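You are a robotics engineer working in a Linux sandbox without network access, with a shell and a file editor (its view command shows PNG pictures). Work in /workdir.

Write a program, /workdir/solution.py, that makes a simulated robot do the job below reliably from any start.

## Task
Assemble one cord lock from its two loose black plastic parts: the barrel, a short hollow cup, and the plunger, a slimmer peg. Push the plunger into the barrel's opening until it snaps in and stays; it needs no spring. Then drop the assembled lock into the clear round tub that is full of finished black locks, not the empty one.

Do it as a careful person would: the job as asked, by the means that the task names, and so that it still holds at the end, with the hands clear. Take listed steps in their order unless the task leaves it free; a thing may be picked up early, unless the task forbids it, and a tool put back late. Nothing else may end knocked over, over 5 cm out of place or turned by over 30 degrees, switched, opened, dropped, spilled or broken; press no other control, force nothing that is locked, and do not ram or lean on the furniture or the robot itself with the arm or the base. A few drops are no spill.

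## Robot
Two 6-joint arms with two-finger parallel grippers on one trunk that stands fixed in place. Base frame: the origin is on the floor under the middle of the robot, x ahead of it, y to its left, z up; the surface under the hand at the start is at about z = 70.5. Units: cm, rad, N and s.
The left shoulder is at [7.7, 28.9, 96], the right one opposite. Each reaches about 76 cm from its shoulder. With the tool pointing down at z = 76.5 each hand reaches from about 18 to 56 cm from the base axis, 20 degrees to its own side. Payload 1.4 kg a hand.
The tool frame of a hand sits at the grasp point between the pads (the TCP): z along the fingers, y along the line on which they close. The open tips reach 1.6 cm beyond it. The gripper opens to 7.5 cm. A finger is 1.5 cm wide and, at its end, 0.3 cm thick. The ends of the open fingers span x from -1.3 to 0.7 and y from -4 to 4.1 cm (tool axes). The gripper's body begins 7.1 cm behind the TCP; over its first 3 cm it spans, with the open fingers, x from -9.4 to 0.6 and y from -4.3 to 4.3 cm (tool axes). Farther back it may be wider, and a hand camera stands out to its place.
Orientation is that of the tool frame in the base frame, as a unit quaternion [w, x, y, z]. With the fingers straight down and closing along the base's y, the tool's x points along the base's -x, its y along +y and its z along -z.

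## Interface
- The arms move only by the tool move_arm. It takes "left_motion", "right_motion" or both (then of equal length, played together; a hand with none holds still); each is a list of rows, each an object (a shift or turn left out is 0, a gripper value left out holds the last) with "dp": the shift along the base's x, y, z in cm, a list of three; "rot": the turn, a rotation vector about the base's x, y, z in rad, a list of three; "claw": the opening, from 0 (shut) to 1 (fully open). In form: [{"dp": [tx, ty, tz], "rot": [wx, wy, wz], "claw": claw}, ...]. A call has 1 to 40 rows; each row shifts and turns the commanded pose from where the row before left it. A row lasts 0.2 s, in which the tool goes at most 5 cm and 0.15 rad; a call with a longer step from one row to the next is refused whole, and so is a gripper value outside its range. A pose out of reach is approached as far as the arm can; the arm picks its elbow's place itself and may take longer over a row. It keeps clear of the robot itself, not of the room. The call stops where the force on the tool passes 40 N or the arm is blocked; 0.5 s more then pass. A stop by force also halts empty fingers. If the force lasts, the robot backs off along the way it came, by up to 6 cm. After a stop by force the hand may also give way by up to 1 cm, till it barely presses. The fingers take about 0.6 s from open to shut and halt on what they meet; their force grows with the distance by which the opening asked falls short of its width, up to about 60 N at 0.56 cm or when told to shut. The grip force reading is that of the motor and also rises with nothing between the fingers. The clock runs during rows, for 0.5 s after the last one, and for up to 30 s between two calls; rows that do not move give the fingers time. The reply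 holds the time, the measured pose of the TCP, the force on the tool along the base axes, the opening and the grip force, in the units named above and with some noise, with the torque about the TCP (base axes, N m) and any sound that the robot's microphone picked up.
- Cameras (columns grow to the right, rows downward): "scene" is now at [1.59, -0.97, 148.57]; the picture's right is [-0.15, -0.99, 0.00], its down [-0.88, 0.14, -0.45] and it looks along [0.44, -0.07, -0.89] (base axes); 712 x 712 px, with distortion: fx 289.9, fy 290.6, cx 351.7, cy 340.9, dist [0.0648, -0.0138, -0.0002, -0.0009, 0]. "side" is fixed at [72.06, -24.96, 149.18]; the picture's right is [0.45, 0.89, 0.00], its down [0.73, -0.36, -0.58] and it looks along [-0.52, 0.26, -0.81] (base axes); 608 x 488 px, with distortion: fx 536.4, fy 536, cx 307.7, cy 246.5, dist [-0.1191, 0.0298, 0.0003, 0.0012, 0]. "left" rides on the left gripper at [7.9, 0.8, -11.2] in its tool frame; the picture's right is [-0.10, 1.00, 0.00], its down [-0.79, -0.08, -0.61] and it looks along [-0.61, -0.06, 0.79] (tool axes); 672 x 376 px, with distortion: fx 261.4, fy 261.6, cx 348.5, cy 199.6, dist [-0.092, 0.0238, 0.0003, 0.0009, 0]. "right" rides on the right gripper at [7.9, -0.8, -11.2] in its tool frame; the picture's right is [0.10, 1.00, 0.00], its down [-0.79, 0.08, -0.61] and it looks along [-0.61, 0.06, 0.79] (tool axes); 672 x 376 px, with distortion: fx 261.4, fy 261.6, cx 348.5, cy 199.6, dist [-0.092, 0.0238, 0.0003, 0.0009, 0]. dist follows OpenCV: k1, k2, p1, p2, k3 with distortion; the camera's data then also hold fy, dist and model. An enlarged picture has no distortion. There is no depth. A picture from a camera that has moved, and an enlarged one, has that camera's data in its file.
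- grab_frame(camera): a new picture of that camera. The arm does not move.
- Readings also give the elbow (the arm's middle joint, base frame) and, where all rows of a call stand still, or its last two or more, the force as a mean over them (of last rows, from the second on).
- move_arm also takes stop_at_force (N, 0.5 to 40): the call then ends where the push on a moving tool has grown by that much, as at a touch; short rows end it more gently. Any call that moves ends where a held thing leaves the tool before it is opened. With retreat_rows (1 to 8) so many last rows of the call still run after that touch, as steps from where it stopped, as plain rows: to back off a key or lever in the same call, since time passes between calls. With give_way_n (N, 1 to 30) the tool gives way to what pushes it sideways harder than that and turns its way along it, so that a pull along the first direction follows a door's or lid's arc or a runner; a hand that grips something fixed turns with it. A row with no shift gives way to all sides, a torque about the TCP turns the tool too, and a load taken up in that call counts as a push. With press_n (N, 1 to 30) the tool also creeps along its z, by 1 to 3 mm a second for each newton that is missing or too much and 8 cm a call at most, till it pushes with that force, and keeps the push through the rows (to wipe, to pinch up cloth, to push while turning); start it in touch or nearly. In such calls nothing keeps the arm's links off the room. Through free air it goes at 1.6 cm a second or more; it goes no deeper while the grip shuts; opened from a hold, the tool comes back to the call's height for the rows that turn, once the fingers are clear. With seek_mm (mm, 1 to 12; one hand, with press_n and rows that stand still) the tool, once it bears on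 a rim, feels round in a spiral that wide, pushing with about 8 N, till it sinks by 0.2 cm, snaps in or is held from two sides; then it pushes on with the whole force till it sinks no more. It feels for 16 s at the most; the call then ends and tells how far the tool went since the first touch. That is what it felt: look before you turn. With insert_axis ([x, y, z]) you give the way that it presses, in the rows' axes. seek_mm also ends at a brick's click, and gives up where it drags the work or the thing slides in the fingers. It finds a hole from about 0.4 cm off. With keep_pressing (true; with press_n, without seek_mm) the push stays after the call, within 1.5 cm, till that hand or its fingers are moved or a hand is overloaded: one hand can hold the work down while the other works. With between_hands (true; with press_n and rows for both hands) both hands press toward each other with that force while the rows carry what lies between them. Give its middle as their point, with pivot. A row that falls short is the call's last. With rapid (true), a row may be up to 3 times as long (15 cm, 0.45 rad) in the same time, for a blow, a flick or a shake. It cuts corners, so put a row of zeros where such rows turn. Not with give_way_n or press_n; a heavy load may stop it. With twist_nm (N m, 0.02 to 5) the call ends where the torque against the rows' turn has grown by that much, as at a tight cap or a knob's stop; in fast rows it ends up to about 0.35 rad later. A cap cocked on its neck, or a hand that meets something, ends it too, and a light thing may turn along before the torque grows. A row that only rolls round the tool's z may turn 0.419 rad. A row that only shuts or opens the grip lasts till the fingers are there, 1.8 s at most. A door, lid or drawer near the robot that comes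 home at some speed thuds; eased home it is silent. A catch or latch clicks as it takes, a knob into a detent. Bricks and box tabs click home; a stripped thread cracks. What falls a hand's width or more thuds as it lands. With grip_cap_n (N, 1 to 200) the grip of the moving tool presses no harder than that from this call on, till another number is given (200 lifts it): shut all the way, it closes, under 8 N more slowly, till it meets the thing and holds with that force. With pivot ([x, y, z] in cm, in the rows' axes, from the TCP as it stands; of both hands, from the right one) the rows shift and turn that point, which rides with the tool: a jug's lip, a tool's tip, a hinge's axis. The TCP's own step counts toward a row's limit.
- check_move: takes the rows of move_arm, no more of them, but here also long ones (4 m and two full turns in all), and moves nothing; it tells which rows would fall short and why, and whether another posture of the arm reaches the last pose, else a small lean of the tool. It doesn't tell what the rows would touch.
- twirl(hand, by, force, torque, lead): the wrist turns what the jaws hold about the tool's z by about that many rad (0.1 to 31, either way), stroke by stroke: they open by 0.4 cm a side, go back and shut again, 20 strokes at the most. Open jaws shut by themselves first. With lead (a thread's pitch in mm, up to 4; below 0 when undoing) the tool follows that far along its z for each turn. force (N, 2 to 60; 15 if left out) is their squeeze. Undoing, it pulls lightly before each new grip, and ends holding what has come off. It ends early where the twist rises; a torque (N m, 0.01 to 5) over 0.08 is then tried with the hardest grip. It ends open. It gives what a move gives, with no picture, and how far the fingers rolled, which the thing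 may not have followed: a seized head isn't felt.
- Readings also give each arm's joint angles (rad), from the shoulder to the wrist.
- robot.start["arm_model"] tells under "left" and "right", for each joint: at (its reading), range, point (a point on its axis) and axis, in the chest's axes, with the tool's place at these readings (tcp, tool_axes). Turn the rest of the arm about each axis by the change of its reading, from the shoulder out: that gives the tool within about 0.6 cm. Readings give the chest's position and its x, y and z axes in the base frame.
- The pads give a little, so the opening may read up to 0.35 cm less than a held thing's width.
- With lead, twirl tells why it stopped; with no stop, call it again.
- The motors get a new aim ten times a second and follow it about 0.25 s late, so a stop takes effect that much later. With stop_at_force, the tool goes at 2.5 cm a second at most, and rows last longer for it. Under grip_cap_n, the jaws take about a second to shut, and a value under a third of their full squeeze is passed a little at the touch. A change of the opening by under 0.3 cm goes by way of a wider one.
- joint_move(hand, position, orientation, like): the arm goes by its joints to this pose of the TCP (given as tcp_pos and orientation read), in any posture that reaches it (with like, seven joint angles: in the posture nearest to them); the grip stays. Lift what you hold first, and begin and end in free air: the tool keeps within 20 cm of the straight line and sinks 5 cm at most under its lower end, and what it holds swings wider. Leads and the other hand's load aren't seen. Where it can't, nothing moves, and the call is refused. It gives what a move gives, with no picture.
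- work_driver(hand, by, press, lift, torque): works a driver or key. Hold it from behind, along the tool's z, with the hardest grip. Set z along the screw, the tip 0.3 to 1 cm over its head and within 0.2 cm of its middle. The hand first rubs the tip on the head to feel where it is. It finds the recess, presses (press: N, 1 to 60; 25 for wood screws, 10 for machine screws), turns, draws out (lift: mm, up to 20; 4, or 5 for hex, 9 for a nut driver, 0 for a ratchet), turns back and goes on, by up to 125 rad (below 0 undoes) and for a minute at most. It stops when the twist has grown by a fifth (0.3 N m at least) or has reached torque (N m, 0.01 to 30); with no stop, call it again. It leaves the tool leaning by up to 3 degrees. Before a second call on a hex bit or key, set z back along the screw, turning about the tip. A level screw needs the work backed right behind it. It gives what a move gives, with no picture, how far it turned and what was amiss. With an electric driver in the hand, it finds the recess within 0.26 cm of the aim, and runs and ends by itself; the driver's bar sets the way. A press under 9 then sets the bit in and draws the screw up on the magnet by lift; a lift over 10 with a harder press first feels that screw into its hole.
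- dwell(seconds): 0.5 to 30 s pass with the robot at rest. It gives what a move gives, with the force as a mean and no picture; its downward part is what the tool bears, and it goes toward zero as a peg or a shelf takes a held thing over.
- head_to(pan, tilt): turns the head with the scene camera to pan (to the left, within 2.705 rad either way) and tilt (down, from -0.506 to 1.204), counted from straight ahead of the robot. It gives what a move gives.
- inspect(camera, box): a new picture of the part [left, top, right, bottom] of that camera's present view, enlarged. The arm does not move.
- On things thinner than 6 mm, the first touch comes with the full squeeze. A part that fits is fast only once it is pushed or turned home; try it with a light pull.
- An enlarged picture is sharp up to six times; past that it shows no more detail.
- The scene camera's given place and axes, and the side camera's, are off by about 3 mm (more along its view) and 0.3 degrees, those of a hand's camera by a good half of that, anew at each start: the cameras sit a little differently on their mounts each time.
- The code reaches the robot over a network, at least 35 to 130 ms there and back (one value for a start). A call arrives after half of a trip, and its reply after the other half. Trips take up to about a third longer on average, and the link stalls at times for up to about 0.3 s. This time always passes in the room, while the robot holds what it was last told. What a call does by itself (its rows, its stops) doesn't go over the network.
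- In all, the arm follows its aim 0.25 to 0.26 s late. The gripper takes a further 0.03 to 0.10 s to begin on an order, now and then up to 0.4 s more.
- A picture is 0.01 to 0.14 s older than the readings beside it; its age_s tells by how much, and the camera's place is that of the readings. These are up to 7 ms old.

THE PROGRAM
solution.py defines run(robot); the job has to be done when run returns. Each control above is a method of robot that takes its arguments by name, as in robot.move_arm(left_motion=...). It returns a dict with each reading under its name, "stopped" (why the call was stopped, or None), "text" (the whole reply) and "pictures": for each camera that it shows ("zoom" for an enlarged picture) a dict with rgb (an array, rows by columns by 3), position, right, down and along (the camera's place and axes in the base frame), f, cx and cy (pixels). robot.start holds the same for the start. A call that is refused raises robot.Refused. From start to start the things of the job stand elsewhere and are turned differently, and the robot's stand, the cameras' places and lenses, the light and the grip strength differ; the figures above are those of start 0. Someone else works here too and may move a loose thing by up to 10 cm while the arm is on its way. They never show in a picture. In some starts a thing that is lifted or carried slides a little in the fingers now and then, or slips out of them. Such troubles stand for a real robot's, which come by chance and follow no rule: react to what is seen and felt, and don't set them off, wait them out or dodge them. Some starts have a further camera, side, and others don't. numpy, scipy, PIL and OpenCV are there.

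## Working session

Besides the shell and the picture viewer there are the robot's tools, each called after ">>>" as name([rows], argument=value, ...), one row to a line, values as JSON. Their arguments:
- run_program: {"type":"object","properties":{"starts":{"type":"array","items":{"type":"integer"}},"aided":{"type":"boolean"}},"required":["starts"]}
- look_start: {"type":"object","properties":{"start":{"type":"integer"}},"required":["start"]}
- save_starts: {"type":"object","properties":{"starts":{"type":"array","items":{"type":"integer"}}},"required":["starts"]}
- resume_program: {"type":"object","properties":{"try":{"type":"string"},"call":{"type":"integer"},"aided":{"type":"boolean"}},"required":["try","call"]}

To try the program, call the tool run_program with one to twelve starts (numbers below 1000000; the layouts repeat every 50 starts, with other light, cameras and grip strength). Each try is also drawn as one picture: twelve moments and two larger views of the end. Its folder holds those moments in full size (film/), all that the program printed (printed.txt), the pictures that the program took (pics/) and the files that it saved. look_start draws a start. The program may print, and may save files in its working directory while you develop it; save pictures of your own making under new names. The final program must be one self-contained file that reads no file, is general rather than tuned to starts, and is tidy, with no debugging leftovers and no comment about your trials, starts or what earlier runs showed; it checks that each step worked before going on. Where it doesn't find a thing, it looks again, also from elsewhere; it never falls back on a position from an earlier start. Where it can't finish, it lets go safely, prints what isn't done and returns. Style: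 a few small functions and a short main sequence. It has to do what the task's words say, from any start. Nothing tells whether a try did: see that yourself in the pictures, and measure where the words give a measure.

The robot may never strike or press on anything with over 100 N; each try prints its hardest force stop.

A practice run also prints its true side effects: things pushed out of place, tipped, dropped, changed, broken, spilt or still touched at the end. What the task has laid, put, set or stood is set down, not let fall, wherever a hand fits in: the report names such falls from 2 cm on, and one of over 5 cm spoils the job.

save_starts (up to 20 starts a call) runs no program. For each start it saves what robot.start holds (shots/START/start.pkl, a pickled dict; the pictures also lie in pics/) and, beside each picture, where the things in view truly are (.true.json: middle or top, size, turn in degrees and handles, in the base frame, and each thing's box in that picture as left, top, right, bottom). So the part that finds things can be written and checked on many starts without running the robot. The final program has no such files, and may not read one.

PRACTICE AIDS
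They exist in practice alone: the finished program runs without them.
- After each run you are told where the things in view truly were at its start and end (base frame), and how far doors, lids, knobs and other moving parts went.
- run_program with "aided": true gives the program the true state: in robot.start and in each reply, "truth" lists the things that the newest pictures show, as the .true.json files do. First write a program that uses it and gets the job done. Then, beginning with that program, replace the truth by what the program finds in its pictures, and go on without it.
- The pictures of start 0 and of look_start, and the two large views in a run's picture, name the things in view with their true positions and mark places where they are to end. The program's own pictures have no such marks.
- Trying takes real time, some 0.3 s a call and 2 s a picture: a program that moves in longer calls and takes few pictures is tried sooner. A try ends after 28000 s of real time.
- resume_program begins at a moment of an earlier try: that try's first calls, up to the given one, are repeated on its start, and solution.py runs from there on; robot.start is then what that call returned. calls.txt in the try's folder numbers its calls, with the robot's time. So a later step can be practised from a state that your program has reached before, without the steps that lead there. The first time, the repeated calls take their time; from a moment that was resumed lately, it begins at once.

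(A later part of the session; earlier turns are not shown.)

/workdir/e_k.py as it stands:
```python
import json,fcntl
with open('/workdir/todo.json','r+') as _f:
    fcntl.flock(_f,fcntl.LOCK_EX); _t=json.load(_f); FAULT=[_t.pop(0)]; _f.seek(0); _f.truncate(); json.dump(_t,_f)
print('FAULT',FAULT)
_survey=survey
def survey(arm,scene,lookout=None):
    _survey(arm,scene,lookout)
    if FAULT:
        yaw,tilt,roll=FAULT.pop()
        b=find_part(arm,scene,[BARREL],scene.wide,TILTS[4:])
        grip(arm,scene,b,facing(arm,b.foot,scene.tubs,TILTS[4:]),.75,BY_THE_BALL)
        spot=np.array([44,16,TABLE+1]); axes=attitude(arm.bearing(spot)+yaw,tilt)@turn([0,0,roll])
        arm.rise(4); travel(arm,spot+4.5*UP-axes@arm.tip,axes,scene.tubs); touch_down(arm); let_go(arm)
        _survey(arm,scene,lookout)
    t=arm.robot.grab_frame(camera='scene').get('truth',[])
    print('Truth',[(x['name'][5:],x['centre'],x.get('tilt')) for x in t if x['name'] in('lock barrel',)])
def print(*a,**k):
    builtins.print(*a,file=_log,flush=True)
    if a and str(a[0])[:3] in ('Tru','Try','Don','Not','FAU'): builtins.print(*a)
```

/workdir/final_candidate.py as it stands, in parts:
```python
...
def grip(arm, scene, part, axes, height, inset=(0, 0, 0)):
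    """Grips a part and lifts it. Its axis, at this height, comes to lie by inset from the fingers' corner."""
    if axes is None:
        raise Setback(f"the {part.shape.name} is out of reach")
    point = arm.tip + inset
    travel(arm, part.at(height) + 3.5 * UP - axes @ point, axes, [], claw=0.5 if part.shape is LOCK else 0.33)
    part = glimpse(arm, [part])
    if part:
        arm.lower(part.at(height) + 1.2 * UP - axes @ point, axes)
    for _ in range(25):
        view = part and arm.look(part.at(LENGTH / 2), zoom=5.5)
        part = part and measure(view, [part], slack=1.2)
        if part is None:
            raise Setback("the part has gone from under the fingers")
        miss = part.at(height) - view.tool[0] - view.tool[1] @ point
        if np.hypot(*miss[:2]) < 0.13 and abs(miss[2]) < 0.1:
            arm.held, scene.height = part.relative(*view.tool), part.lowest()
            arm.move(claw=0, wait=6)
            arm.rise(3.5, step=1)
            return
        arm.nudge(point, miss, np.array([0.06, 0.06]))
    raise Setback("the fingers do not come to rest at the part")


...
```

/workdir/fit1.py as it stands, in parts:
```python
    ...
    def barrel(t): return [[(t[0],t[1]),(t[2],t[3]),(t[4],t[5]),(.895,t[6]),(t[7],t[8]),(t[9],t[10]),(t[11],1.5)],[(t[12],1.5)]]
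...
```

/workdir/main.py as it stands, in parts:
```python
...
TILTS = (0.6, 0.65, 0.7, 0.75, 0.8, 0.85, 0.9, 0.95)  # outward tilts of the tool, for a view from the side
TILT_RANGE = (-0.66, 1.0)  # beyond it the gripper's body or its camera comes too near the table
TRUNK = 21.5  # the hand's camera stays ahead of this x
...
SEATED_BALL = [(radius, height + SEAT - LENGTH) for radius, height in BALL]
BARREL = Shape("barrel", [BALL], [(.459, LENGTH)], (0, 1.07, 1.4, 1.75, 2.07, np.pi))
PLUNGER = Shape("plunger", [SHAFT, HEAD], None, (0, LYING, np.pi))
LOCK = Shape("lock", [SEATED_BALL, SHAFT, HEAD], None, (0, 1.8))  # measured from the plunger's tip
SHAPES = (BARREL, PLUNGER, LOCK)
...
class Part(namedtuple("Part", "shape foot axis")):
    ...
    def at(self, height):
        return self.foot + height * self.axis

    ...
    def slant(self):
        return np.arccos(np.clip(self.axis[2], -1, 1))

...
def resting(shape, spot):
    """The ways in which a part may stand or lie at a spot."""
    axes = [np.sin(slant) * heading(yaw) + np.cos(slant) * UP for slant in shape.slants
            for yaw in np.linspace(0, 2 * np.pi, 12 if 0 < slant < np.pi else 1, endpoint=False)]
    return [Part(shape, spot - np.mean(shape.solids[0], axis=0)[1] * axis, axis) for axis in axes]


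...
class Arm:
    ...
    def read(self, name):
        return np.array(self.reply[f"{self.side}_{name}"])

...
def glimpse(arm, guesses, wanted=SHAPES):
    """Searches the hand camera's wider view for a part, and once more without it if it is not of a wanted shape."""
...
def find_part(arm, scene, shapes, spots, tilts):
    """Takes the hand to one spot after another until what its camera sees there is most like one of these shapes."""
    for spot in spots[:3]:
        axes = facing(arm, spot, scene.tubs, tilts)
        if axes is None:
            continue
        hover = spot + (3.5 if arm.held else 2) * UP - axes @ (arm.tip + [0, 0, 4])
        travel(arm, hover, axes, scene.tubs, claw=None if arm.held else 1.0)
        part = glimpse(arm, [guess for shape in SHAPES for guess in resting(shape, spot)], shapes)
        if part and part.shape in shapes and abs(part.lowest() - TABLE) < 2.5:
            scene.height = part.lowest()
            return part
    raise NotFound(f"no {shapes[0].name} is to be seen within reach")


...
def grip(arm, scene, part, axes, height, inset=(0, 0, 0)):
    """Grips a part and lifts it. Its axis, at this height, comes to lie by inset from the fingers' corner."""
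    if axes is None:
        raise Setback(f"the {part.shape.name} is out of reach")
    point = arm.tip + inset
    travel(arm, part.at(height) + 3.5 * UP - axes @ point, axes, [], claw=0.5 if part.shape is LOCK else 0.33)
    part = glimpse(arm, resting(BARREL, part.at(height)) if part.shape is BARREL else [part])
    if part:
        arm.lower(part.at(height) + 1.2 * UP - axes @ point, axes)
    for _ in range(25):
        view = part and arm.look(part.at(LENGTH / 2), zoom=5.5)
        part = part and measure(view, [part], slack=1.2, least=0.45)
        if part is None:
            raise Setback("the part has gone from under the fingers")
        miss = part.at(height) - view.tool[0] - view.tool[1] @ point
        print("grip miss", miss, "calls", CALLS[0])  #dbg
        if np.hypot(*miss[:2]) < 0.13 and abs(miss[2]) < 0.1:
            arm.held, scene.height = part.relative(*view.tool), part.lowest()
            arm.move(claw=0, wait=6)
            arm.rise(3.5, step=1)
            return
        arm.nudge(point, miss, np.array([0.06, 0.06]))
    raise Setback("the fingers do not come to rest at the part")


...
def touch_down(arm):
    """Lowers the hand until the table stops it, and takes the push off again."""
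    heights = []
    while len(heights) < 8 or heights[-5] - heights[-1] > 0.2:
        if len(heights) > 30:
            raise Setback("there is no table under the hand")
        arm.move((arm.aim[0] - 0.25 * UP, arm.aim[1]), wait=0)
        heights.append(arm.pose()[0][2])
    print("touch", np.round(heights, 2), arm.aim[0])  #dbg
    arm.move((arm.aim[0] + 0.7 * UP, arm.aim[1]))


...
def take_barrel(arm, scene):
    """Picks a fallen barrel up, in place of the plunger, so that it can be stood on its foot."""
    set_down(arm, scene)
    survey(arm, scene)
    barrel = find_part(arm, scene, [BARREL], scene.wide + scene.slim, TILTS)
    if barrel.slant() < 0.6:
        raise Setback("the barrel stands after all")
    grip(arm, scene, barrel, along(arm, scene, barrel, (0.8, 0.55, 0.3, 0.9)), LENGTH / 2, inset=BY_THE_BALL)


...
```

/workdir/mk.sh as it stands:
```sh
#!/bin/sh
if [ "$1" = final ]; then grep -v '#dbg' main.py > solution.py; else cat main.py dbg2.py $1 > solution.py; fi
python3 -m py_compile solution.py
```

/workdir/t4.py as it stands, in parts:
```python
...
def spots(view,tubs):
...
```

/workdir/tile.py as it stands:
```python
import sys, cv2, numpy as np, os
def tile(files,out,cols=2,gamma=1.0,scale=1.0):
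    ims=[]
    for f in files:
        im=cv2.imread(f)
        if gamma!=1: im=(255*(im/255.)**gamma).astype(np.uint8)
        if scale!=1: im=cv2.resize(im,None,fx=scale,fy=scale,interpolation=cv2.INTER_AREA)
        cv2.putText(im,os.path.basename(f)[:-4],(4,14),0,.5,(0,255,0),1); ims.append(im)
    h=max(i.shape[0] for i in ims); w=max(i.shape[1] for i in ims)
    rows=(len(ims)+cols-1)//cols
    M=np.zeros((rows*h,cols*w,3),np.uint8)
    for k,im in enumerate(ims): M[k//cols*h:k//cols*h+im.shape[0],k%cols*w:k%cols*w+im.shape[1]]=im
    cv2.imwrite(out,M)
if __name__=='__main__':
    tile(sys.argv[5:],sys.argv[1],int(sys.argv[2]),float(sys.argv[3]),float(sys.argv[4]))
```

>>> run_program(starts=[7155,7157,7160,7167,7169,7176], aided=true)

```text
start 7155: the program ran to its end; ended at 544 s after 312 calls; force stops 0; side effects: none; picture: runs/070_start7155/film.png
truly, at the start (base frame, cm): lock barrel middle [47.0, 4.2, 71.2], turned -146.0 degrees; tub of cord locks middle [31.4, -17.3, 73.8], turned 167.0 degrees; empty clear tub middle [56.2, -20.5, 73.8], turned -90.0 degrees; lock plunger middle [54.5, -5.0, 71.2], turned -90.0 degrees; bag of springs middle [35.4, -45.2, 71.7]
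truly, at the end (base frame, cm): lock barrel middle [45.0, 16.4, 71.6], turned -33.0 degrees; tub of cord locks middle [31.4, -17.3, 73.8], turned 167.0 degrees; bag of springs middle [35.4, -45.2, 71.7]; tally count key middle [40.6, -67.7, 72.6], slid to -0.0 (shut 0.0, open 0.2); tally counter middle [42.0, -68.5, 71.5], turned -90.0 degrees; lock plunger middle [48.9, 29.5, 71.2], turned -54.0 degrees; kitchen scale tare button middle [56.9, -44.0, 72.4], slid to -0.0 (shut 0.0, open 0.2)
truly, parts that move: tally count key slides from 0 (shut) to 2 (open) mm: -0 at the start, -0 to -0 on the way, -0 at the end; tally reset key slides from 0 (shut) to 2 (open) mm: -0 at the start, -0 to -0 on the way, -0 at the end; kitchen scale tare button slides from 0 (shut) to 2 (open) mm: -0 at the start, -0 to -0 on the way, -0 at the end; lock spring coils slides from 0 (shut) to 7 (open) mm: 0 at the start, 0 to 0 on the way, 0 at the end
FAULT [[1.3, -0.6, 0]]
Truth [('barrel', [45.0, 16.4, 71.6], 92)]
Trying again: no barrel is to be seen within reach.
Truth [('barrel', [45.0, 16.4, 71.6], 92)]
Trying again: no barrel is to be seen within reach.
Truth [('barrel', [45.0, 16.4, 71.6], 92)]
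Trying again: no barrel is to be seen within reach.
Truth [('barrel', [45.0, 16.4, 71.6], 92)]
Trying again: no barrel is to be seen within reach.
Truth [('barrel', [45.0, 16.4, 71.6], 92)]
Trying again: no barrel is to be seen within reach.
Truth [('barrel', [45.0, 16.4, 71.6], 92)]
Trying again: no barrel is to be seen within reach.
Truth [('barrel', [45.0, 16.4, 71.6], 92)]
Trying again: no barrel is to be seen within reach.
Truth [('barrel', [45.0, 16.4, 71.6], 92)]
Trying again: no barrel is to be seen within reach.
Truth [('barrel', [45.0, 16.4, 71.6], 92)]
Trying again: no barrel is to be seen within reach.
Truth [('barrel', [45.0, 16.4, 71.6], 92)]
Trying again: no barrel is to be seen within reach.
Truth [('barrel', [45.0, 16.4, 71.6], 92)]
Trying again: no barrel is to be seen within reach.
Truth [('barrel', [45.0, 16.4, 71.6], 92)]
Trying again: no barrel is to be seen within reach.
Truth [('barrel', [45.0, 16.4, 71.6], 92)]
Trying again: no barrel is to be seen within reach.
Truth [('barrel', [45.0, 16.4, 71.6], 92)]
Trying again: no barrel is to be seen within reach.
Truth [('barrel', [45.0, 16.4, 71.6], 92)]
Trying again: no barrel is to be seen within reach.
Not done: no lock is assembled.

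start 7157: the program ran to its end; ended at 184 s after 137 calls; force stops 0; side effects: none; picture: runs/070_start7157/film.png
truly, at the start (base frame, cm): lock barrel middle [46.5, 16.9, 71.2], turned -141.0 degrees; tub of cord locks middle [38.7, -21.6, 73.8], turned 93.0 degrees
truly, at the end (base frame, cm): lock barrel middle [38.1, -17.8, 74.1], turned 113.0 degrees; tub of cord locks middle [38.7, -21.6, 73.8], turned 93.0 degrees; bag of springs middle [40.4, -45.2, 71.7]; tally count key middle [45.6, -67.7, 72.6], slid to -0.0 (shut 0.0, open 0.2); tally counter middle [47.0, -68.5, 71.5], turned -90.0 degrees; lock plunger middle [38.2, -17.5, 74.9], turned 176.0 degrees
truly, parts that move: tally count key slides from 0 (shut) to 2 (open) mm: -0 at the start, -0 to -0 on the way, -0 at the end; tally reset key slides from 0 (shut) to 2 (open) mm: -0 at the start, -0 to -0 on the way, -0 at the end; lock spring coils slides from 0 (shut) to 7 (open) mm: 0 at the start, 0 to 0 on the way, 0 at the end; kitchen scale tare button slides from 0 (shut) to 2 (open) mm: -0 at the start, -0 to -0 on the way, -0 at the end
FAULT [[0, -0.6, 0]]
Trying again: the arm stopped: out of reach.
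Truth [('barrel', [48.5, 29.1, 76.4], 11)]
Trying again: the plunger is not where it should be in the fingers.
Truth [('barrel', [49.3, 29.1, 71.2], 0)]
Truth [('barrel', [38.1, -17.8, 74.1], 18)]
Done: the lock is in the tub of finished locks.

start 7160: the program ran to its end; ended at 1086 s after 934 calls; force stops 0; side effects: none; picture: runs/070_start7160/film.png
truly, at the start (base frame, cm): lock barrel middle [46.5, 2.6, 71.2], turned -172.0 degrees; tub of cord locks middle [37.2, -10.6, 73.8], turned -151.0 degrees; empty clear tub middle [56.2, -15.5, 73.8], turned -90.0 degrees; lock plunger middle [54.5, 0.0, 71.2], turned -90.0 degrees; bag of springs middle [35.4, -40.2, 71.7]; kitchen scale tare button middle [56.9, -39.0, 72.4], slid to -0.0 (shut 0.0, open 0.2)
truly, at the end (base frame, cm): lock barrel middle [36.3, -6.0, 74.6], turned -147.0 degrees; tub of cord locks middle [37.2, -10.6, 73.8], turned -151.0 degrees; bag of springs middle [35.4, -40.2, 71.7]; tally count key middle [40.6, -62.7, 72.6], slid to -0.0 (shut 0.0, open 0.2); tally reset key middle [41.8, -64.9, 72.6], slid to -0.0 (shut 0.0, open 0.2); tally counter middle [42.0, -63.5, 71.5], turned -90.0 degrees
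truly, parts that move: kitchen scale tare button slides from 0 (shut) to 2 (open) mm: -0 at the start, -0 to -0 on the way, -0 at the end; tally count key slides from 0 (shut) to 2 (open) mm: -0 at the start, -0 to -0 on the way, -0 at the end; tally reset key slides from 0 (shut) to 2 (open) mm: -0 at the start, -0 to -0 on the way, -0 at the end; lock spring coils slides from 0 (shut) to 7 (open) mm: 0 at the start, 0 to 0 on the way, 0 at the end
FAULT [[-1.0, -0.6, 0]]
Trying again: the arm stopped: out of reach.
Truth [('barrel', [45.4, 16.8, 71.3], 61)]
Truth [('barrel', [45.4, 16.8, 71.3], 61)]
Trying again: the barrel has fallen over.
Truth [('barrel', [38.1, 30.3, 71.3], 90)]
Truth [('barrel', [38.1, 30.3, 71.3], 90)]
Trying again: there is no table under the hand.
Truth [('barrel', [47.4, 32.9, 76.3], 80)]
Trying again: there is no table under the hand.
Truth [('barrel', [47.3, 33.0, 76.2], 80)]
Trying again: the plunger is not where it should be in the fingers.
Truth [('barrel', [47.6, 33.1, 71.3], 61)]
Truth [('barrel', [47.6, 33.1, 71.3], 61)]
Trying again: the barrel has fallen over.
Truth [('barrel', [37.9, 27.8, 71.3], 50)]
Truth [('barrel', [37.9, 27.8, 71.3], 50)]
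Trying again: the barrel has fallen over.
Truth [('barrel', [41.2, 34.8, 71.3], 61)]
Truth [('barrel', [41.2, 34.8, 71.3], 61)]
Trying again: there is no table under the hand.
Truth [('barrel', [47.1, 30.5, 76.3], 42)]
Trying again: the plunger is not where it should be in the fingers.
Truth [('barrel', [47.7, 30.7, 71.2], 0)]
Truth [('barrel', [36.3, -6.0, 74.6], 48)]
Done: the lock is in the tub of finished locks.

start 7167: the program ran to its end; ended at 195 s after 151 calls; force stops 0; side effects: none; picture: runs/070_start7167/film.png
truly, at the start (base frame, cm): lock barrel middle [42.4, 20.0, 71.2], turned 0.0 degrees; tub of cord locks middle [45.8, -20.7, 73.8], turned -176.0 degrees; empty clear tub middle [61.2, -15.5, 73.8], turned -90.0 degrees; lock plunger middle [59.5, 0.0, 71.2], turned -90.0 degrees; bag of springs middle [40.4, -40.2, 71.7]
truly, at the end (base frame, cm): lock barrel middle [44.3, -18.2, 75.3], turned -22.0 degrees; tub of cord locks middle [45.7, -20.7, 73.8], turned -176.0 degrees; bag of springs middle [40.4, -40.2, 71.7]; tally count key middle [45.6, -62.7, 72.6], slid to -0.0 (shut 0.0, open 0.2); tally counter middle [47.0, -63.5, 71.5], turned -90.0 degrees; lock plunger middle [44.2, -18.8, 75.9], turned 173.0 degrees
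truly, parts that move: tally count key slides from 0 (shut) to 2 (open) mm: -0 at the start, -0 to -0 on the way, -0 at the end; tally reset key slides from 0 (shut) to 2 (open) mm: -0 at the start, -0 to -0 on the way, -0 at the end; lock spring coils slides from 0 (shut) to 7 (open) mm: 0 at the start, 0 to 0 on the way, 0 at the end; kitchen scale tare button slides from 0 (shut) to 2 (open) mm: -0 at the start, -0 to -0 on the way, -0 at the end
FAULT [[0, 0.8, -1.5]]
Truth [('barrel', [44.6, 14.8, 71.2], 0)]
Truth [('barrel', [44.3, -18.2, 75.3], 42)]
Done: the lock is in the tub of finished locks.

start 7169: the program ran to its end; ended at 333 s after 234 calls; force stops 0; side effects: none; picture: runs/070_start7169/film.png
truly, at the start (base frame, cm): lock barrel middle [33.2, 17.6, 71.2], turned -94.0 degrees; tub of cord locks middle [31.6, -13.7, 73.8], turned -136.0 degrees; lock plunger middle [54.5, 0.0, 71.2], turned -90.0 degrees; empty clear tub middle [56.2, -15.5, 73.8], turned -90.0 degrees; bag of springs middle [35.4, -40.2, 71.7]
truly, at the end (base frame, cm): lock barrel middle [29.9, -10.8, 75.0], turned -166.0 degrees; tub of cord locks middle [31.6, -13.7, 73.8], turned -136.0 degrees; bag of springs middle [35.4, -40.2, 71.7]; tally count key middle [40.6, -62.7, 72.6], slid to -0.0 (shut 0.0, open 0.2); tally counter middle [42.0, -63.5, 71.5], turned -90.0 degrees; kitchen scale tare button middle [56.9, -39.0, 72.4], slid to -0.0 (shut 0.0, open 0.2)
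truly, parts that move: tally count key slides from 0 (shut) to 2 (open) mm: -0 at the start, -0 to -0 on the way, -0 at the end; tally reset key slides from 0 (shut) to 2 (open) mm: -0 at the start, -0 to -0 on the way, -0 at the end; kitchen scale tare button slides from 0 (shut) to 2 (open) mm: -0 at the start, -0 to -0 on the way, -0 at the end; lock spring coils slides from 0 (shut) to 7 (open) mm: 0 at the start, 0 to 0 on the way, 0 at the end
FAULT [[0.5, 0.8, 2.6]]
Truth [('barrel', [44.3, 15.0, 71.3], 90)]
Truth [('barrel', [44.3, 15.0, 71.3], 90)]
Trying again: the barrel has fallen over.
Truth [('barrel', [38.1, 30.6, 71.2], 0)]
Truth [('barrel', [29.9, -10.8, 75.0], 85)]
Done: the lock is in the tub of finished locks.

start 7176: the program ran to its end; ended at 124 s after 73 calls; force stops 0; side effects: none; picture: runs/070_start7176/film.png
truly, at the start (base frame, cm): lock barrel middle [48.7, 2.5, 71.2], turned -176.0 degrees; tub of cord locks middle [37.8, -9.2, 73.8], turned -106.0 degrees; bag of springs middle [40.4, -40.2, 71.7]; empty clear tub middle [61.2, -15.5, 73.8], turned -90.0 degrees; lock plunger middle [59.5, 0.0, 71.2], turned -90.0 degrees; kitchen scale tare button middle [61.9, -39.0, 72.4], slid to -0.0 (shut 0.0, open 0.2)
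truly, at the end (base frame, cm): lock barrel middle [36.0, -7.7, 75.5], turned 107.0 degrees; tub of cord locks middle [37.8, -9.2, 73.8], turned -106.0 degrees; bag of springs middle [40.4, -40.2, 71.7]; tally count key middle [45.6, -62.7, 72.6], slid to -0.0 (shut 0.0, open 0.2); tally counter middle [47.0, -63.5, 71.5], turned -90.0 degrees
truly, parts that move: kitchen scale tare button slides from 0 (shut) to 2 (open) mm: -0 at the start, -0 to -0 on the way, -0 at the end; tally count key slides from 0 (shut) to 2 (open) mm: -0 at the start, -0 to -0 on the way, -0 at the end; tally reset key slides from 0 (shut) to 2 (open) mm: -0 at the start, -0 to -0 on the way, -0 at the end; lock spring coils slides from 0 (shut) to 7 (open) mm: 0 at the start, 0 to 0 on the way, 0 at the end
FAULT [[0, 0.8, 1.5]]
Trying again: no barrel is to be seen within reach.
Truth [('barrel', [52.9, -2.8, 71.2], 0)]
Truth [('barrel', [36.0, -7.7, 75.5], 67)]
Done: the lock is in the tub of finished locks.
```

```bash
cd /workdir && sed -n 1,60p runs/070_start7155/log.txt | cut -c1-150; echo; grep -E "Set down|touch|Trying|Truth|margin" runs/070_start7160/log.txt | grep -v plunger | cut -c1-260; cd runs/070_start7155; ls d0[01]*
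```

```text
FAULT [[1.3, -0.6, 0]]
tip [-0.33  0.03  0.29] 0.006997527707034351
spot [47.25  4.5  71.25] core -1.56 flank -1.49 around -0.06
spot [54.6  -4.8  71.25] core -1.37 flank -0.49 around 0.00
 m1 1.00 barrel [48.08  3.87 69.77] [ 1.  -1.4 57.3] score 1.109 margin 0.049
 m2 1.00 barrel [48.03  3.74 69.9 ] [ 0.4 -1.7 57.3] score 1.090 margin 0.041
 m3 0.99 barrel [47.91  3.71 69.98] [ 0.6 -1.9 57.3] score 1.098 
grip miss [-0.07 -0.11 -0.99] calls 7
 m4 0.99 barrel [47.92  3.77 70.  ] [ 0.9 -2.1 57.2] score 1.096 
grip miss [-0.1   0.04 -0.05] calls 11
touch [77.54 77.24 77.11 76.82 76.62 76.4  76.14 75.76 75.51 75.25 75.11 74.75 74.5  74.27 74.03 73.74 73.51 73.31 72.98 72.89 72.67 72.66 72.61 72.34
spot [45.15 16.8  71.25] core -1.57 flank -1.22 around -0.08
spot [54.6  -4.8  71.25] core -1.37 flank -0.49 around -0.00
Truth [('barrel', [45.0, 16.4, 71.6], 92)]
 m5 1.00 plunger [55.5  -5.46 69.91] [-0.1 -1.  57.3] score 1.137 margin 0.167
 m6 0.96 plunger [55.41 -5.55 69.95] [-0.5 -1.4 57.3] score 1.061 
 m7 0.89 plunger [55.31 -5.43 70.11] [-0.8 -1.2 57.3] score 1.107 
grip miss [-0.35  0.06 -1.41] calls 52
 m8 0.89 plunger [55.3  -5.54 70.13] [-0.8 -0.7 57.3] score 1.095 
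grip miss [-0.12 -0.11 -0.12] calls 56
 m9 0.86 plunger [55.31 -5.53 70.14] [-0.7 -0.7 57.3] score 1.066 
grip miss [ 0.07 -0.16  0.3 ] calls 59
 m10 0.84 plunger [55.32 -5.58 70.21] [-0.9 -0.7 57.3] score 1.074 
grip miss [-0.04 -0.02  0.17] calls 71
 m11 0.90 plunger [55.32 -5.58 70.22] [-0.9 -0.7 57.3] score 1.095 
grip miss [-0.1   0.04 -0.22] calls 73
 m12 0.87 plunger [55.35 -5.51 70.12] [-0.8 -0.6 57.3] score 1.083 
grip miss [ 0.12  0.05 -0.1 ] calls 81
 m13 1.00 plunger [54.8  -5.35 72.4 ] [ 0.1 -1.8 57.3] score 1.140 
 held [0.92 0.04 2.77] [-0.56 -0.02 -0.83] width 0.94 h 1.13
 m14 1.00 plunger [54.79 -5.34 72.4 ] [ 0.5 -2.1 57.3] score 1.141 
 held [0.92 0.04 2.77] [-0.57 -0.02 -0.82] width 0.94 h 1.13
 m15 0.80 lock [46.91 16.13 69.97] [-51.3  22.  -13. ] score 0.973 margin 0.014
 m16 0.72 plunger [48.46 16.61 71.87] [-26.3 -50.6   5.7] score 0.624 margin 0.128
 m17 0.00 lock [54.77 -3.6  69.22] [ 48.3  27.9 -13. ] score 0.000 
Trying again: no barrel is to be seen within reach.
spot [45.15 16.8  71.25] core -1.57 flank -1.23 around -0.08
spot [41.55 36.75 71.25] core -1.55 flank -1.26 around -1.07
spot [44.85 37.35 71.25] core -1.59 flank -1.20 around -1.10
spot [47.25 37.8  71.25] core -1.60 flank -1.21 around -1.12
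spot [51.3  32.4  71.25] core -1.58 flank -1.46 around -1.20
spot [43.35 37.05 71.25] core -1.57 flank -1.20 around -1.11
Truth [('barrel', [45.0, 16.4, 71.6], 92)]
 m18 0.00 score 0.000 
 m19 1.00 plunger [48.48 29.56 73.77] [ 1.7 -1.4 57.3] score 1.162 
 held [0.93 0.03 2.76] [-0.58 -0.02 -0.82] width 0.94 h 1.13
 m20 0.87 lock [46.72 16.02 70.04] [-51.1  22.6 -12.9] score 0.983 margin 0.018
 m21 0.72 plunger [48.18 16.34 72.17] [-52.1 -23.2   5.8] score 0.592 margin 0.004
 m22 0.00 score 0.000 
 m23 0.00 score 0.000 
Trying again: no barrel is to be seen within reach.
spot [ 51.9  -29.4   71.25] core -1.48 flank -1.13 around -0.76
spot [28.5  -9.9  71.25] core -1.32 flank -0.96 around -0.86
spot [31.95 -9.45 71.25] core -1.37 flank -0.89 around -0.89
Truth [('barrel', [45.0, 16.4, 71.6], 92)]
 m24 0.18 barrel [34.4  16.1  86.11] [26.3 -1.4 50.9] score 0.176 
 m25 1.00 plunger [35.24 15.41 87.05] [26.5 -1.1 50.8] score 1.065 
 held [0.93 0.03 2.77] [-0.58 -0.01 -0.81] width 0.94 h 1.14
 m26 0.80 plunger [ 31.92 -11.3   70.62] [56.9 -3.9  5.9] score 0.507 margin 0.079
 m27 0.72 plunger [ 32.18 -11.43  70.38] [56.9 -2.5  5.9] score 0.543 margin 0.068

 m1 1.00 barrel [46.57  1.16 71.87] [-1.3  0.2 57.3] score 1.102 margin 0.044
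 m2 1.00 barrel [46.5   1.06 71.71] [-2.1  1.1 57.2] score 1.074 margin 0.057
touch [76.03 76.   75.79 75.69 75.39 75.1  74.86 74.75 74.37 74.21 74.18 74.   73.76 73.33 73.17 72.98 72.81 72.33 72.21 72.21 72.18 72.18] [44.31 14.71 71.36]
Trying again: the arm stopped: out of reach.
Truth [('barrel', [45.4, 16.8, 71.3], 61)]
 m5 1.00 barrel [45.21 16.58 72.16] [ 28.  -41.6  27.7] score 1.039 margin 0.004
 m6 0.72 barrel [45.83 16.07 71.47] [-43.4  25.3  27.6] score 0.873 margin 0.027
 m16 1.00 barrel [45.5  16.42 71.65] [ 44.  -24.2  27.6] score 1.016 margin 0.010
Set down 0.5184459403163868 [48.9 31.8 71.5] [ 0.5   0.11 -0.86]
touch [79.03 78.82 78.59 78.33 78.18 77.92 77.52 77.45 77.08 76.77 76.62 76.37 76.24 75.93 75.72 75.51 75.25 74.9  74.72 74.38 74.17 73.93 73.66 73.49 73.47 73.42 73.41 73.38] [48.69 31.77 70.57]
Truth [('barrel', [45.4, 16.8, 71.3], 61)]
 m18 1.00 barrel [45.28 16.35 71.82] [ 43.3 -25.5  27.5] score 1.024 margin 0.019
 m19 1.00 barrel [45.35 16.34 71.75] [ 43.3 -25.4  27.5] score 1.004 margin 0.019
Set down 0.36708784108177905 [39.   29.55 71.5 ] [-0.09  0.36 -0.93]
touch [78.89 78.61 78.37 78.22 77.92 77.75 77.45 77.17 76.94 76.78 76.41 76.25 75.97 75.77 75.45 75.22 74.91 74.71 74.47 74.2  73.95 73.71 73.47 73.24 72.89 72.62 72.42 72.4  72.39 72.33 72.3 ] [38.98 29.57 69.83]
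Trying again: the barrel has fallen over.
Truth [('barrel', [38.1, 30.3, 71.3], 90)]
 m32 1.00 barrel [38.29 30.61 71.31] [ 45.2 -22.4  27.1] score 1.014 margin 0.001
Set down 0.46136833732694393 [39.45 24.15 71.5 ] [ 0.46  0.01 -0.89]
touch [78.74 78.54 78.3  78.11 77.95 77.74 77.49 77.29 77.02 76.7  76.49 76.2  76.01 75.71 75.38 75.06 74.79 74.68 74.43 74.2  73.88 73.67 73.52 73.49 73.46 73.44 73.4 ] [39.33 24.16 70.83]
Truth [('barrel', [38.1, 30.3, 71.3], 90)]
 m34 1.00 barrel [38.   30.67 71.62] [ 43.5 -25.   27.6] score 1.024 margin 0.006
 m35 1.00 barrel [38.04 31.22 71.41] [ 22.3 -45.   27.6] score 0.999 margin 0.010
Set down 0.35343660366850216 [48.9  32.25 71.5 ] [-0.07 -0.35 -0.93]
Trying again: there is no table under the hand.
Truth [('barrel', [47.4, 32.9, 76.3], 80)]
Set down 0.35343660366850216 [48.9  32.25 71.5 ] [-0.07 -0.35 -0.93]
Trying again: there is no table under the hand.
Truth [('barrel', [47.3, 33.0, 76.2], 80)]
Set down 0.35343660366850216 [48.9  32.25 71.5 ] [-0.07 -0.35 -0.93]
touch [78.94 78.76 78.64 78.5  78.08 77.92 77.71 77.46 77.23 77.06 76.74 76.45 76.2  75.96 75.73 75.47 75.16 75.04 74.66 74.42 74.17 73.93 73.68 73.31 73.14 72.97 72.68 72.56 72.55 72.53 72.51] [48.9  32.2  69.83]
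Truth [('barrel', [47.6, 33.1, 71.3], 61)]
 m54 1.00 barrel [47.68 32.91 71.63] [32.3 38.  28.2] score 1.018 margin 0.004
Set down 0.4755252799503693 [40.65 33.   71.5 ] [ 0.47  0.02 -0.88]
touch [78.8  78.64 78.36 78.06 77.8  77.73 77.46 77.29 77.   76.8  76.48 76.23 76.04 75.77 75.46 75.24 74.98 74.75 74.53 74.2  73.99 73.78 73.45 73.41 73.37 73.34 73.29] [40.51 32.98 70.82]
Truth [('barrel', [47.6, 33.1, 71.3], 61)]
 m56 1.00 barrel [47.42 33.14 71.7 ] [50.3 -1.7 27.4] score 1.038 margin 0.007
 m57 1.00 barrel [47.45 33.56 71.67] [ 44.4 -23.1  27.8] score 1.026 margin 0.007
Set down 0.31652201209158193 [38.85 26.55 71.5 ] [-0.05 -0.32 -0.95]
touch [78.77 78.58 78.37 78.15 78.   77.71 77.51 77.28 76.94 76.69 76.52 76.23 75.94 75.8  75.47 75.21 74.99 74.76 74.52 74.17 73.88 73.71 73.43 73.23 73.   72.69 72.65 72.59 72.57 72.54] [38.8  26.45 70.08]
Trying again: the barrel has fallen over.
Truth [('barrel', [37.9, 27.8, 71.3], 50)]
 m69 0.88 barrel [37.76 27.2  72.05] [29.3 48.3  9.4] score 1.007 margin 0.006
Set down 0.46574084946606975 [48.9 30.9 71.5] [ 0.46  0.01 -0.89]
touch [78.87 78.73 78.49 78.2  78.04 77.85 77.61 77.35 77.1  76.87 76.68 76.44 76.1  75.95 75.65 75.39 75.19 74.95 74.71 74.5  74.08 73.92 73.55 73.45 73.42 73.38 73.36] [48.77 30.91 70.82]
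Truth [('barrel', [37.9, 27.8, 71.3], 50)]
 m71 0.98 barrel [38.16 28.27 71.59] [ 23.4 -44.   28.2] score 0.991 margin 0.006
 m72 1.00 barrel [37.96 28.77 71.02] [  4.5 -50.   27.6] score 0.972 margin 0.015
Set down 0.350032404237286 [42.15 34.5  71.5 ] [-0.16  0.32 -0.93]
touch [78.95 78.78 78.56 78.24 78.06 77.75 77.54 77.25 77.   76.73 76.51 76.31 76.   75.85 75.56 75.18 75.01 74.82 74.49 74.2  74.01 73.8  73.52 73.24 73.   72.69 72.45 72.37 72.35 72.3  72.26] [42.12 34.54 69.83]
Trying again: the barrel has fallen over.
Truth [('barrel', [41.2, 34.8, 71.3], 61)]
 m84 1.00 barrel [42.23 34.73 71.24] [-20.1  45.4  28.7] score 1.060 margin 0.041
Set down 0.4673692544342054 [39.   27.15 71.5 ] [ 0.46  0.01 -0.89]
touch [78.71 78.44 78.33 78.13 77.89 77.6  77.43 77.2  76.93 76.64 76.44 76.25 75.93 75.74 75.53 75.2  74.92 74.66 74.43 74.16 73.93 73.67 73.43 73.4  73.35 73.32 73.28] [38.87 27.16 70.82]
Truth [('barrel', [41.2, 34.8, 71.3], 61)]
 m86 1.00 barrel [41.78 34.5  71.63] [-17.6  45.9  29.5] score 1.061 margin 0.047
 m87 1.00 barrel [41.31 34.61 70.59] [-19.9  45.6  28.5] score 1.062 margin 0.070
Set down -0.2586999925065139 [48.9 30.  71.5] [-0.16  0.18 -0.97]
Trying again: there is no table under the hand.
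Truth [('barrel', [47.1, 30.5, 76.3], 42)]
Set down -0.2586999925065139 [48.9 30.  71.5] [-0.16  0.18 -0.97]
touch [78.67 78.58 78.35 78.05 77.9  77.54 77.34 77.14 76.92 76.64 76.37 76.   75.72 75.41 75.3  74.96 74.79 74.56 74.31 74.01 73.74 73.65 73.03 72.95 72.81 72.55 72.2  72.15 72.13 72.11 72.09] [49.56 29.32 69.52]
Truth [('barrel', [47.7, 30.7, 71.2], 0)]
 m102 1.00 barrel [48.56 30.92 70.89] [-0.6 -0.5 57.3] score 1.135 margin 0.099
Truth [('barrel', [36.3, -6.0, 74.6], 48)]
d001_m.jpg
d002_m.jpg
d003_m.jpg
d004_m.jpg
d005_m.jpg
d006_m.jpg
d007_m.jpg
d008_m.jpg
d009_m.jpg
d010_m.jpg
d011_m.jpg
d012_m.jpg
d013_m.jpg
d014_m.jpg
d015_m.jpg
d016_m.jpg
d017_m.jpg
d018_m.jpg
d019_m.jpg
```

```bash
cd /workdir/runs && python3 ../tile.py /workdir/v/d.png 3 0.7 1 070_start7155/d015_m.jpg 070_start7155/d020_m.jpg 070_start7160/d016_m.jpg 070_start7160/d032_m.jpg 070_start7160/d054_m.jpg 070_start7160/d069_m.jpg
```

```text
(no output)
```

View /workdir/v/d.png

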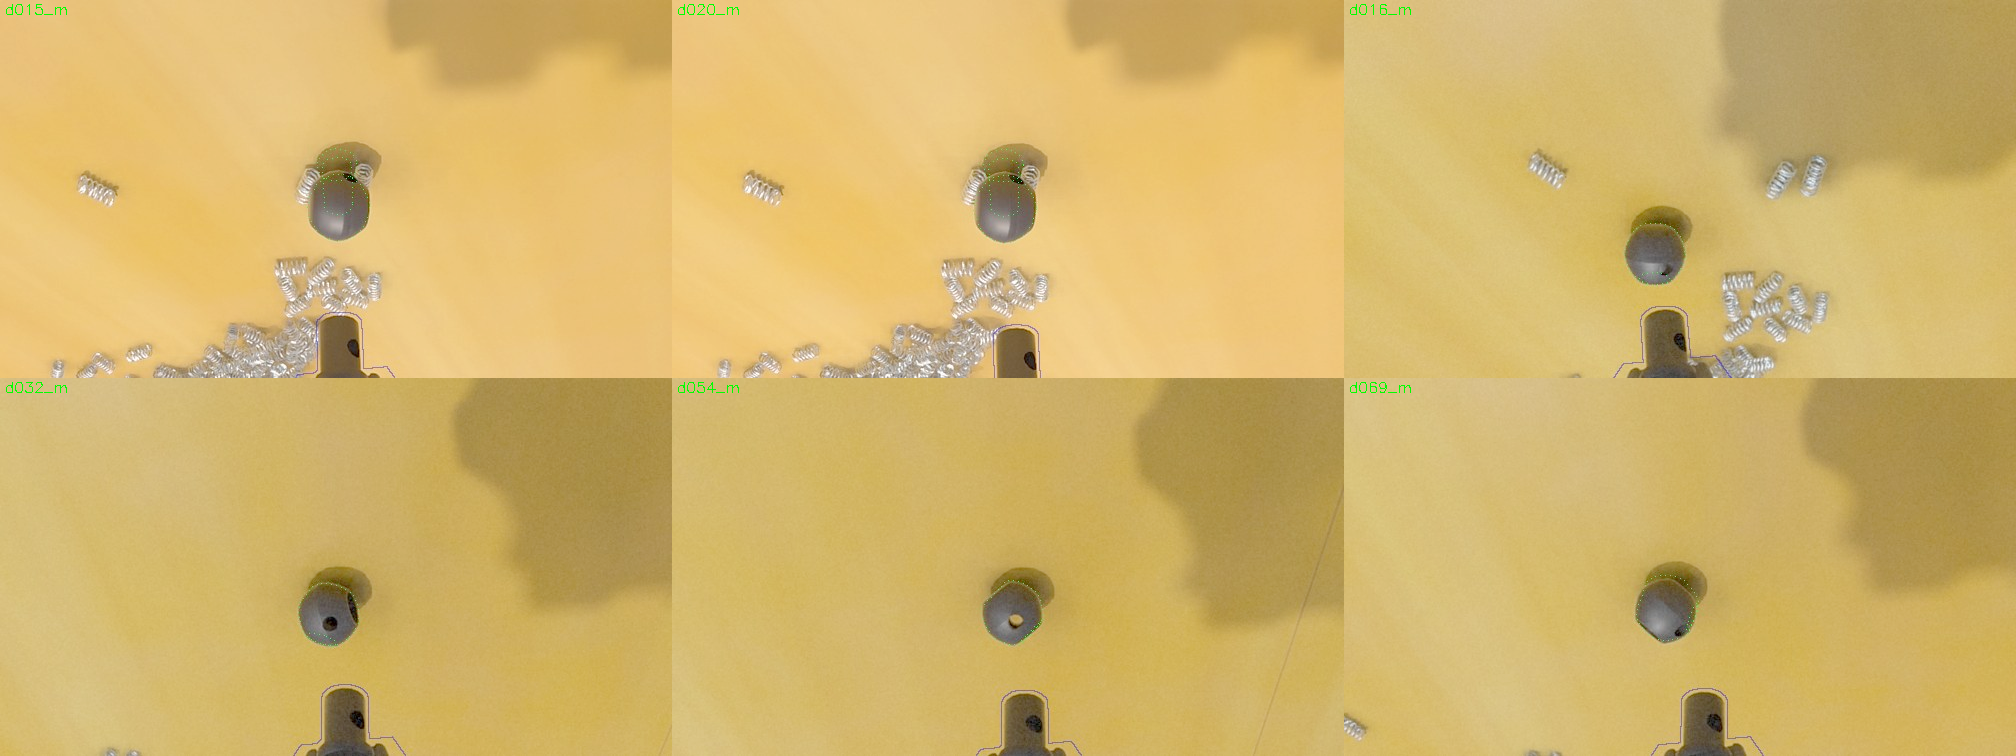

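```bash
cd /workdir && python3 - <<'E'
s=open('main.py').read()
s=s.replace("(0, 1.07, 1.4, 1.75, 2.07, np.pi))","(0, 1.07, 1.57, 2.07, np.pi))")
s=s.replace("glimpse(arm, resting(BARREL, part.at(height)) if part.shape is BARREL else [part])","glimpse(arm, [part])")
s=s.replace("if len(heights) > 30:","if len(heights) > 40:")
s=s.replace('''most like one of these shapes."""
    for spot in spots[:3]:''','''most like one of these shapes."""
    possible = SHAPES if LOCK in shapes else (BARREL, PLUNGER)
    for spot in spots[:3]:''')
s=s.replace("[guess for shape in SHAPES for guess in resting(shape, spot)]","[guess for shape in possible for guess in resting(shape, spot)]")
s=s.replace('''    barrel = find_part(arm, scene, [BARREL], scene.wide + scene.slim, TILTS)
    if barrel.slant() < 0.6:''','''    barrel = find_part(arm, scene, [BARREL], scene.wide + scene.slim, FROM_ABOVE + TILTS)
    if barrel.slant() < 0.6:''')
s=s.replace('''TILT_RANGE = ''','''FROM_ABOVE = (-0.5, -0.3, -0.1, 0.1, 0.3)  # tilts at which its camera looks down more steeply
TILT_RANGE = ''')
open('main.py','w').write(s)
E
echo '[[0,-0.4,0],[1.3,-0.6,0],[-1.0,-0.4,0],[0,0.8,1.9],[0,0.8,-1.9],[0.5,0.8,2.6]]' > todo.json; sed -i 's/spot=np.array(\[44,16,TABLE+1\])/spot=np.array([42,11,TABLE+1])/' e_k.py; ./mk.sh e_k.py
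```

```text
(no output)
```

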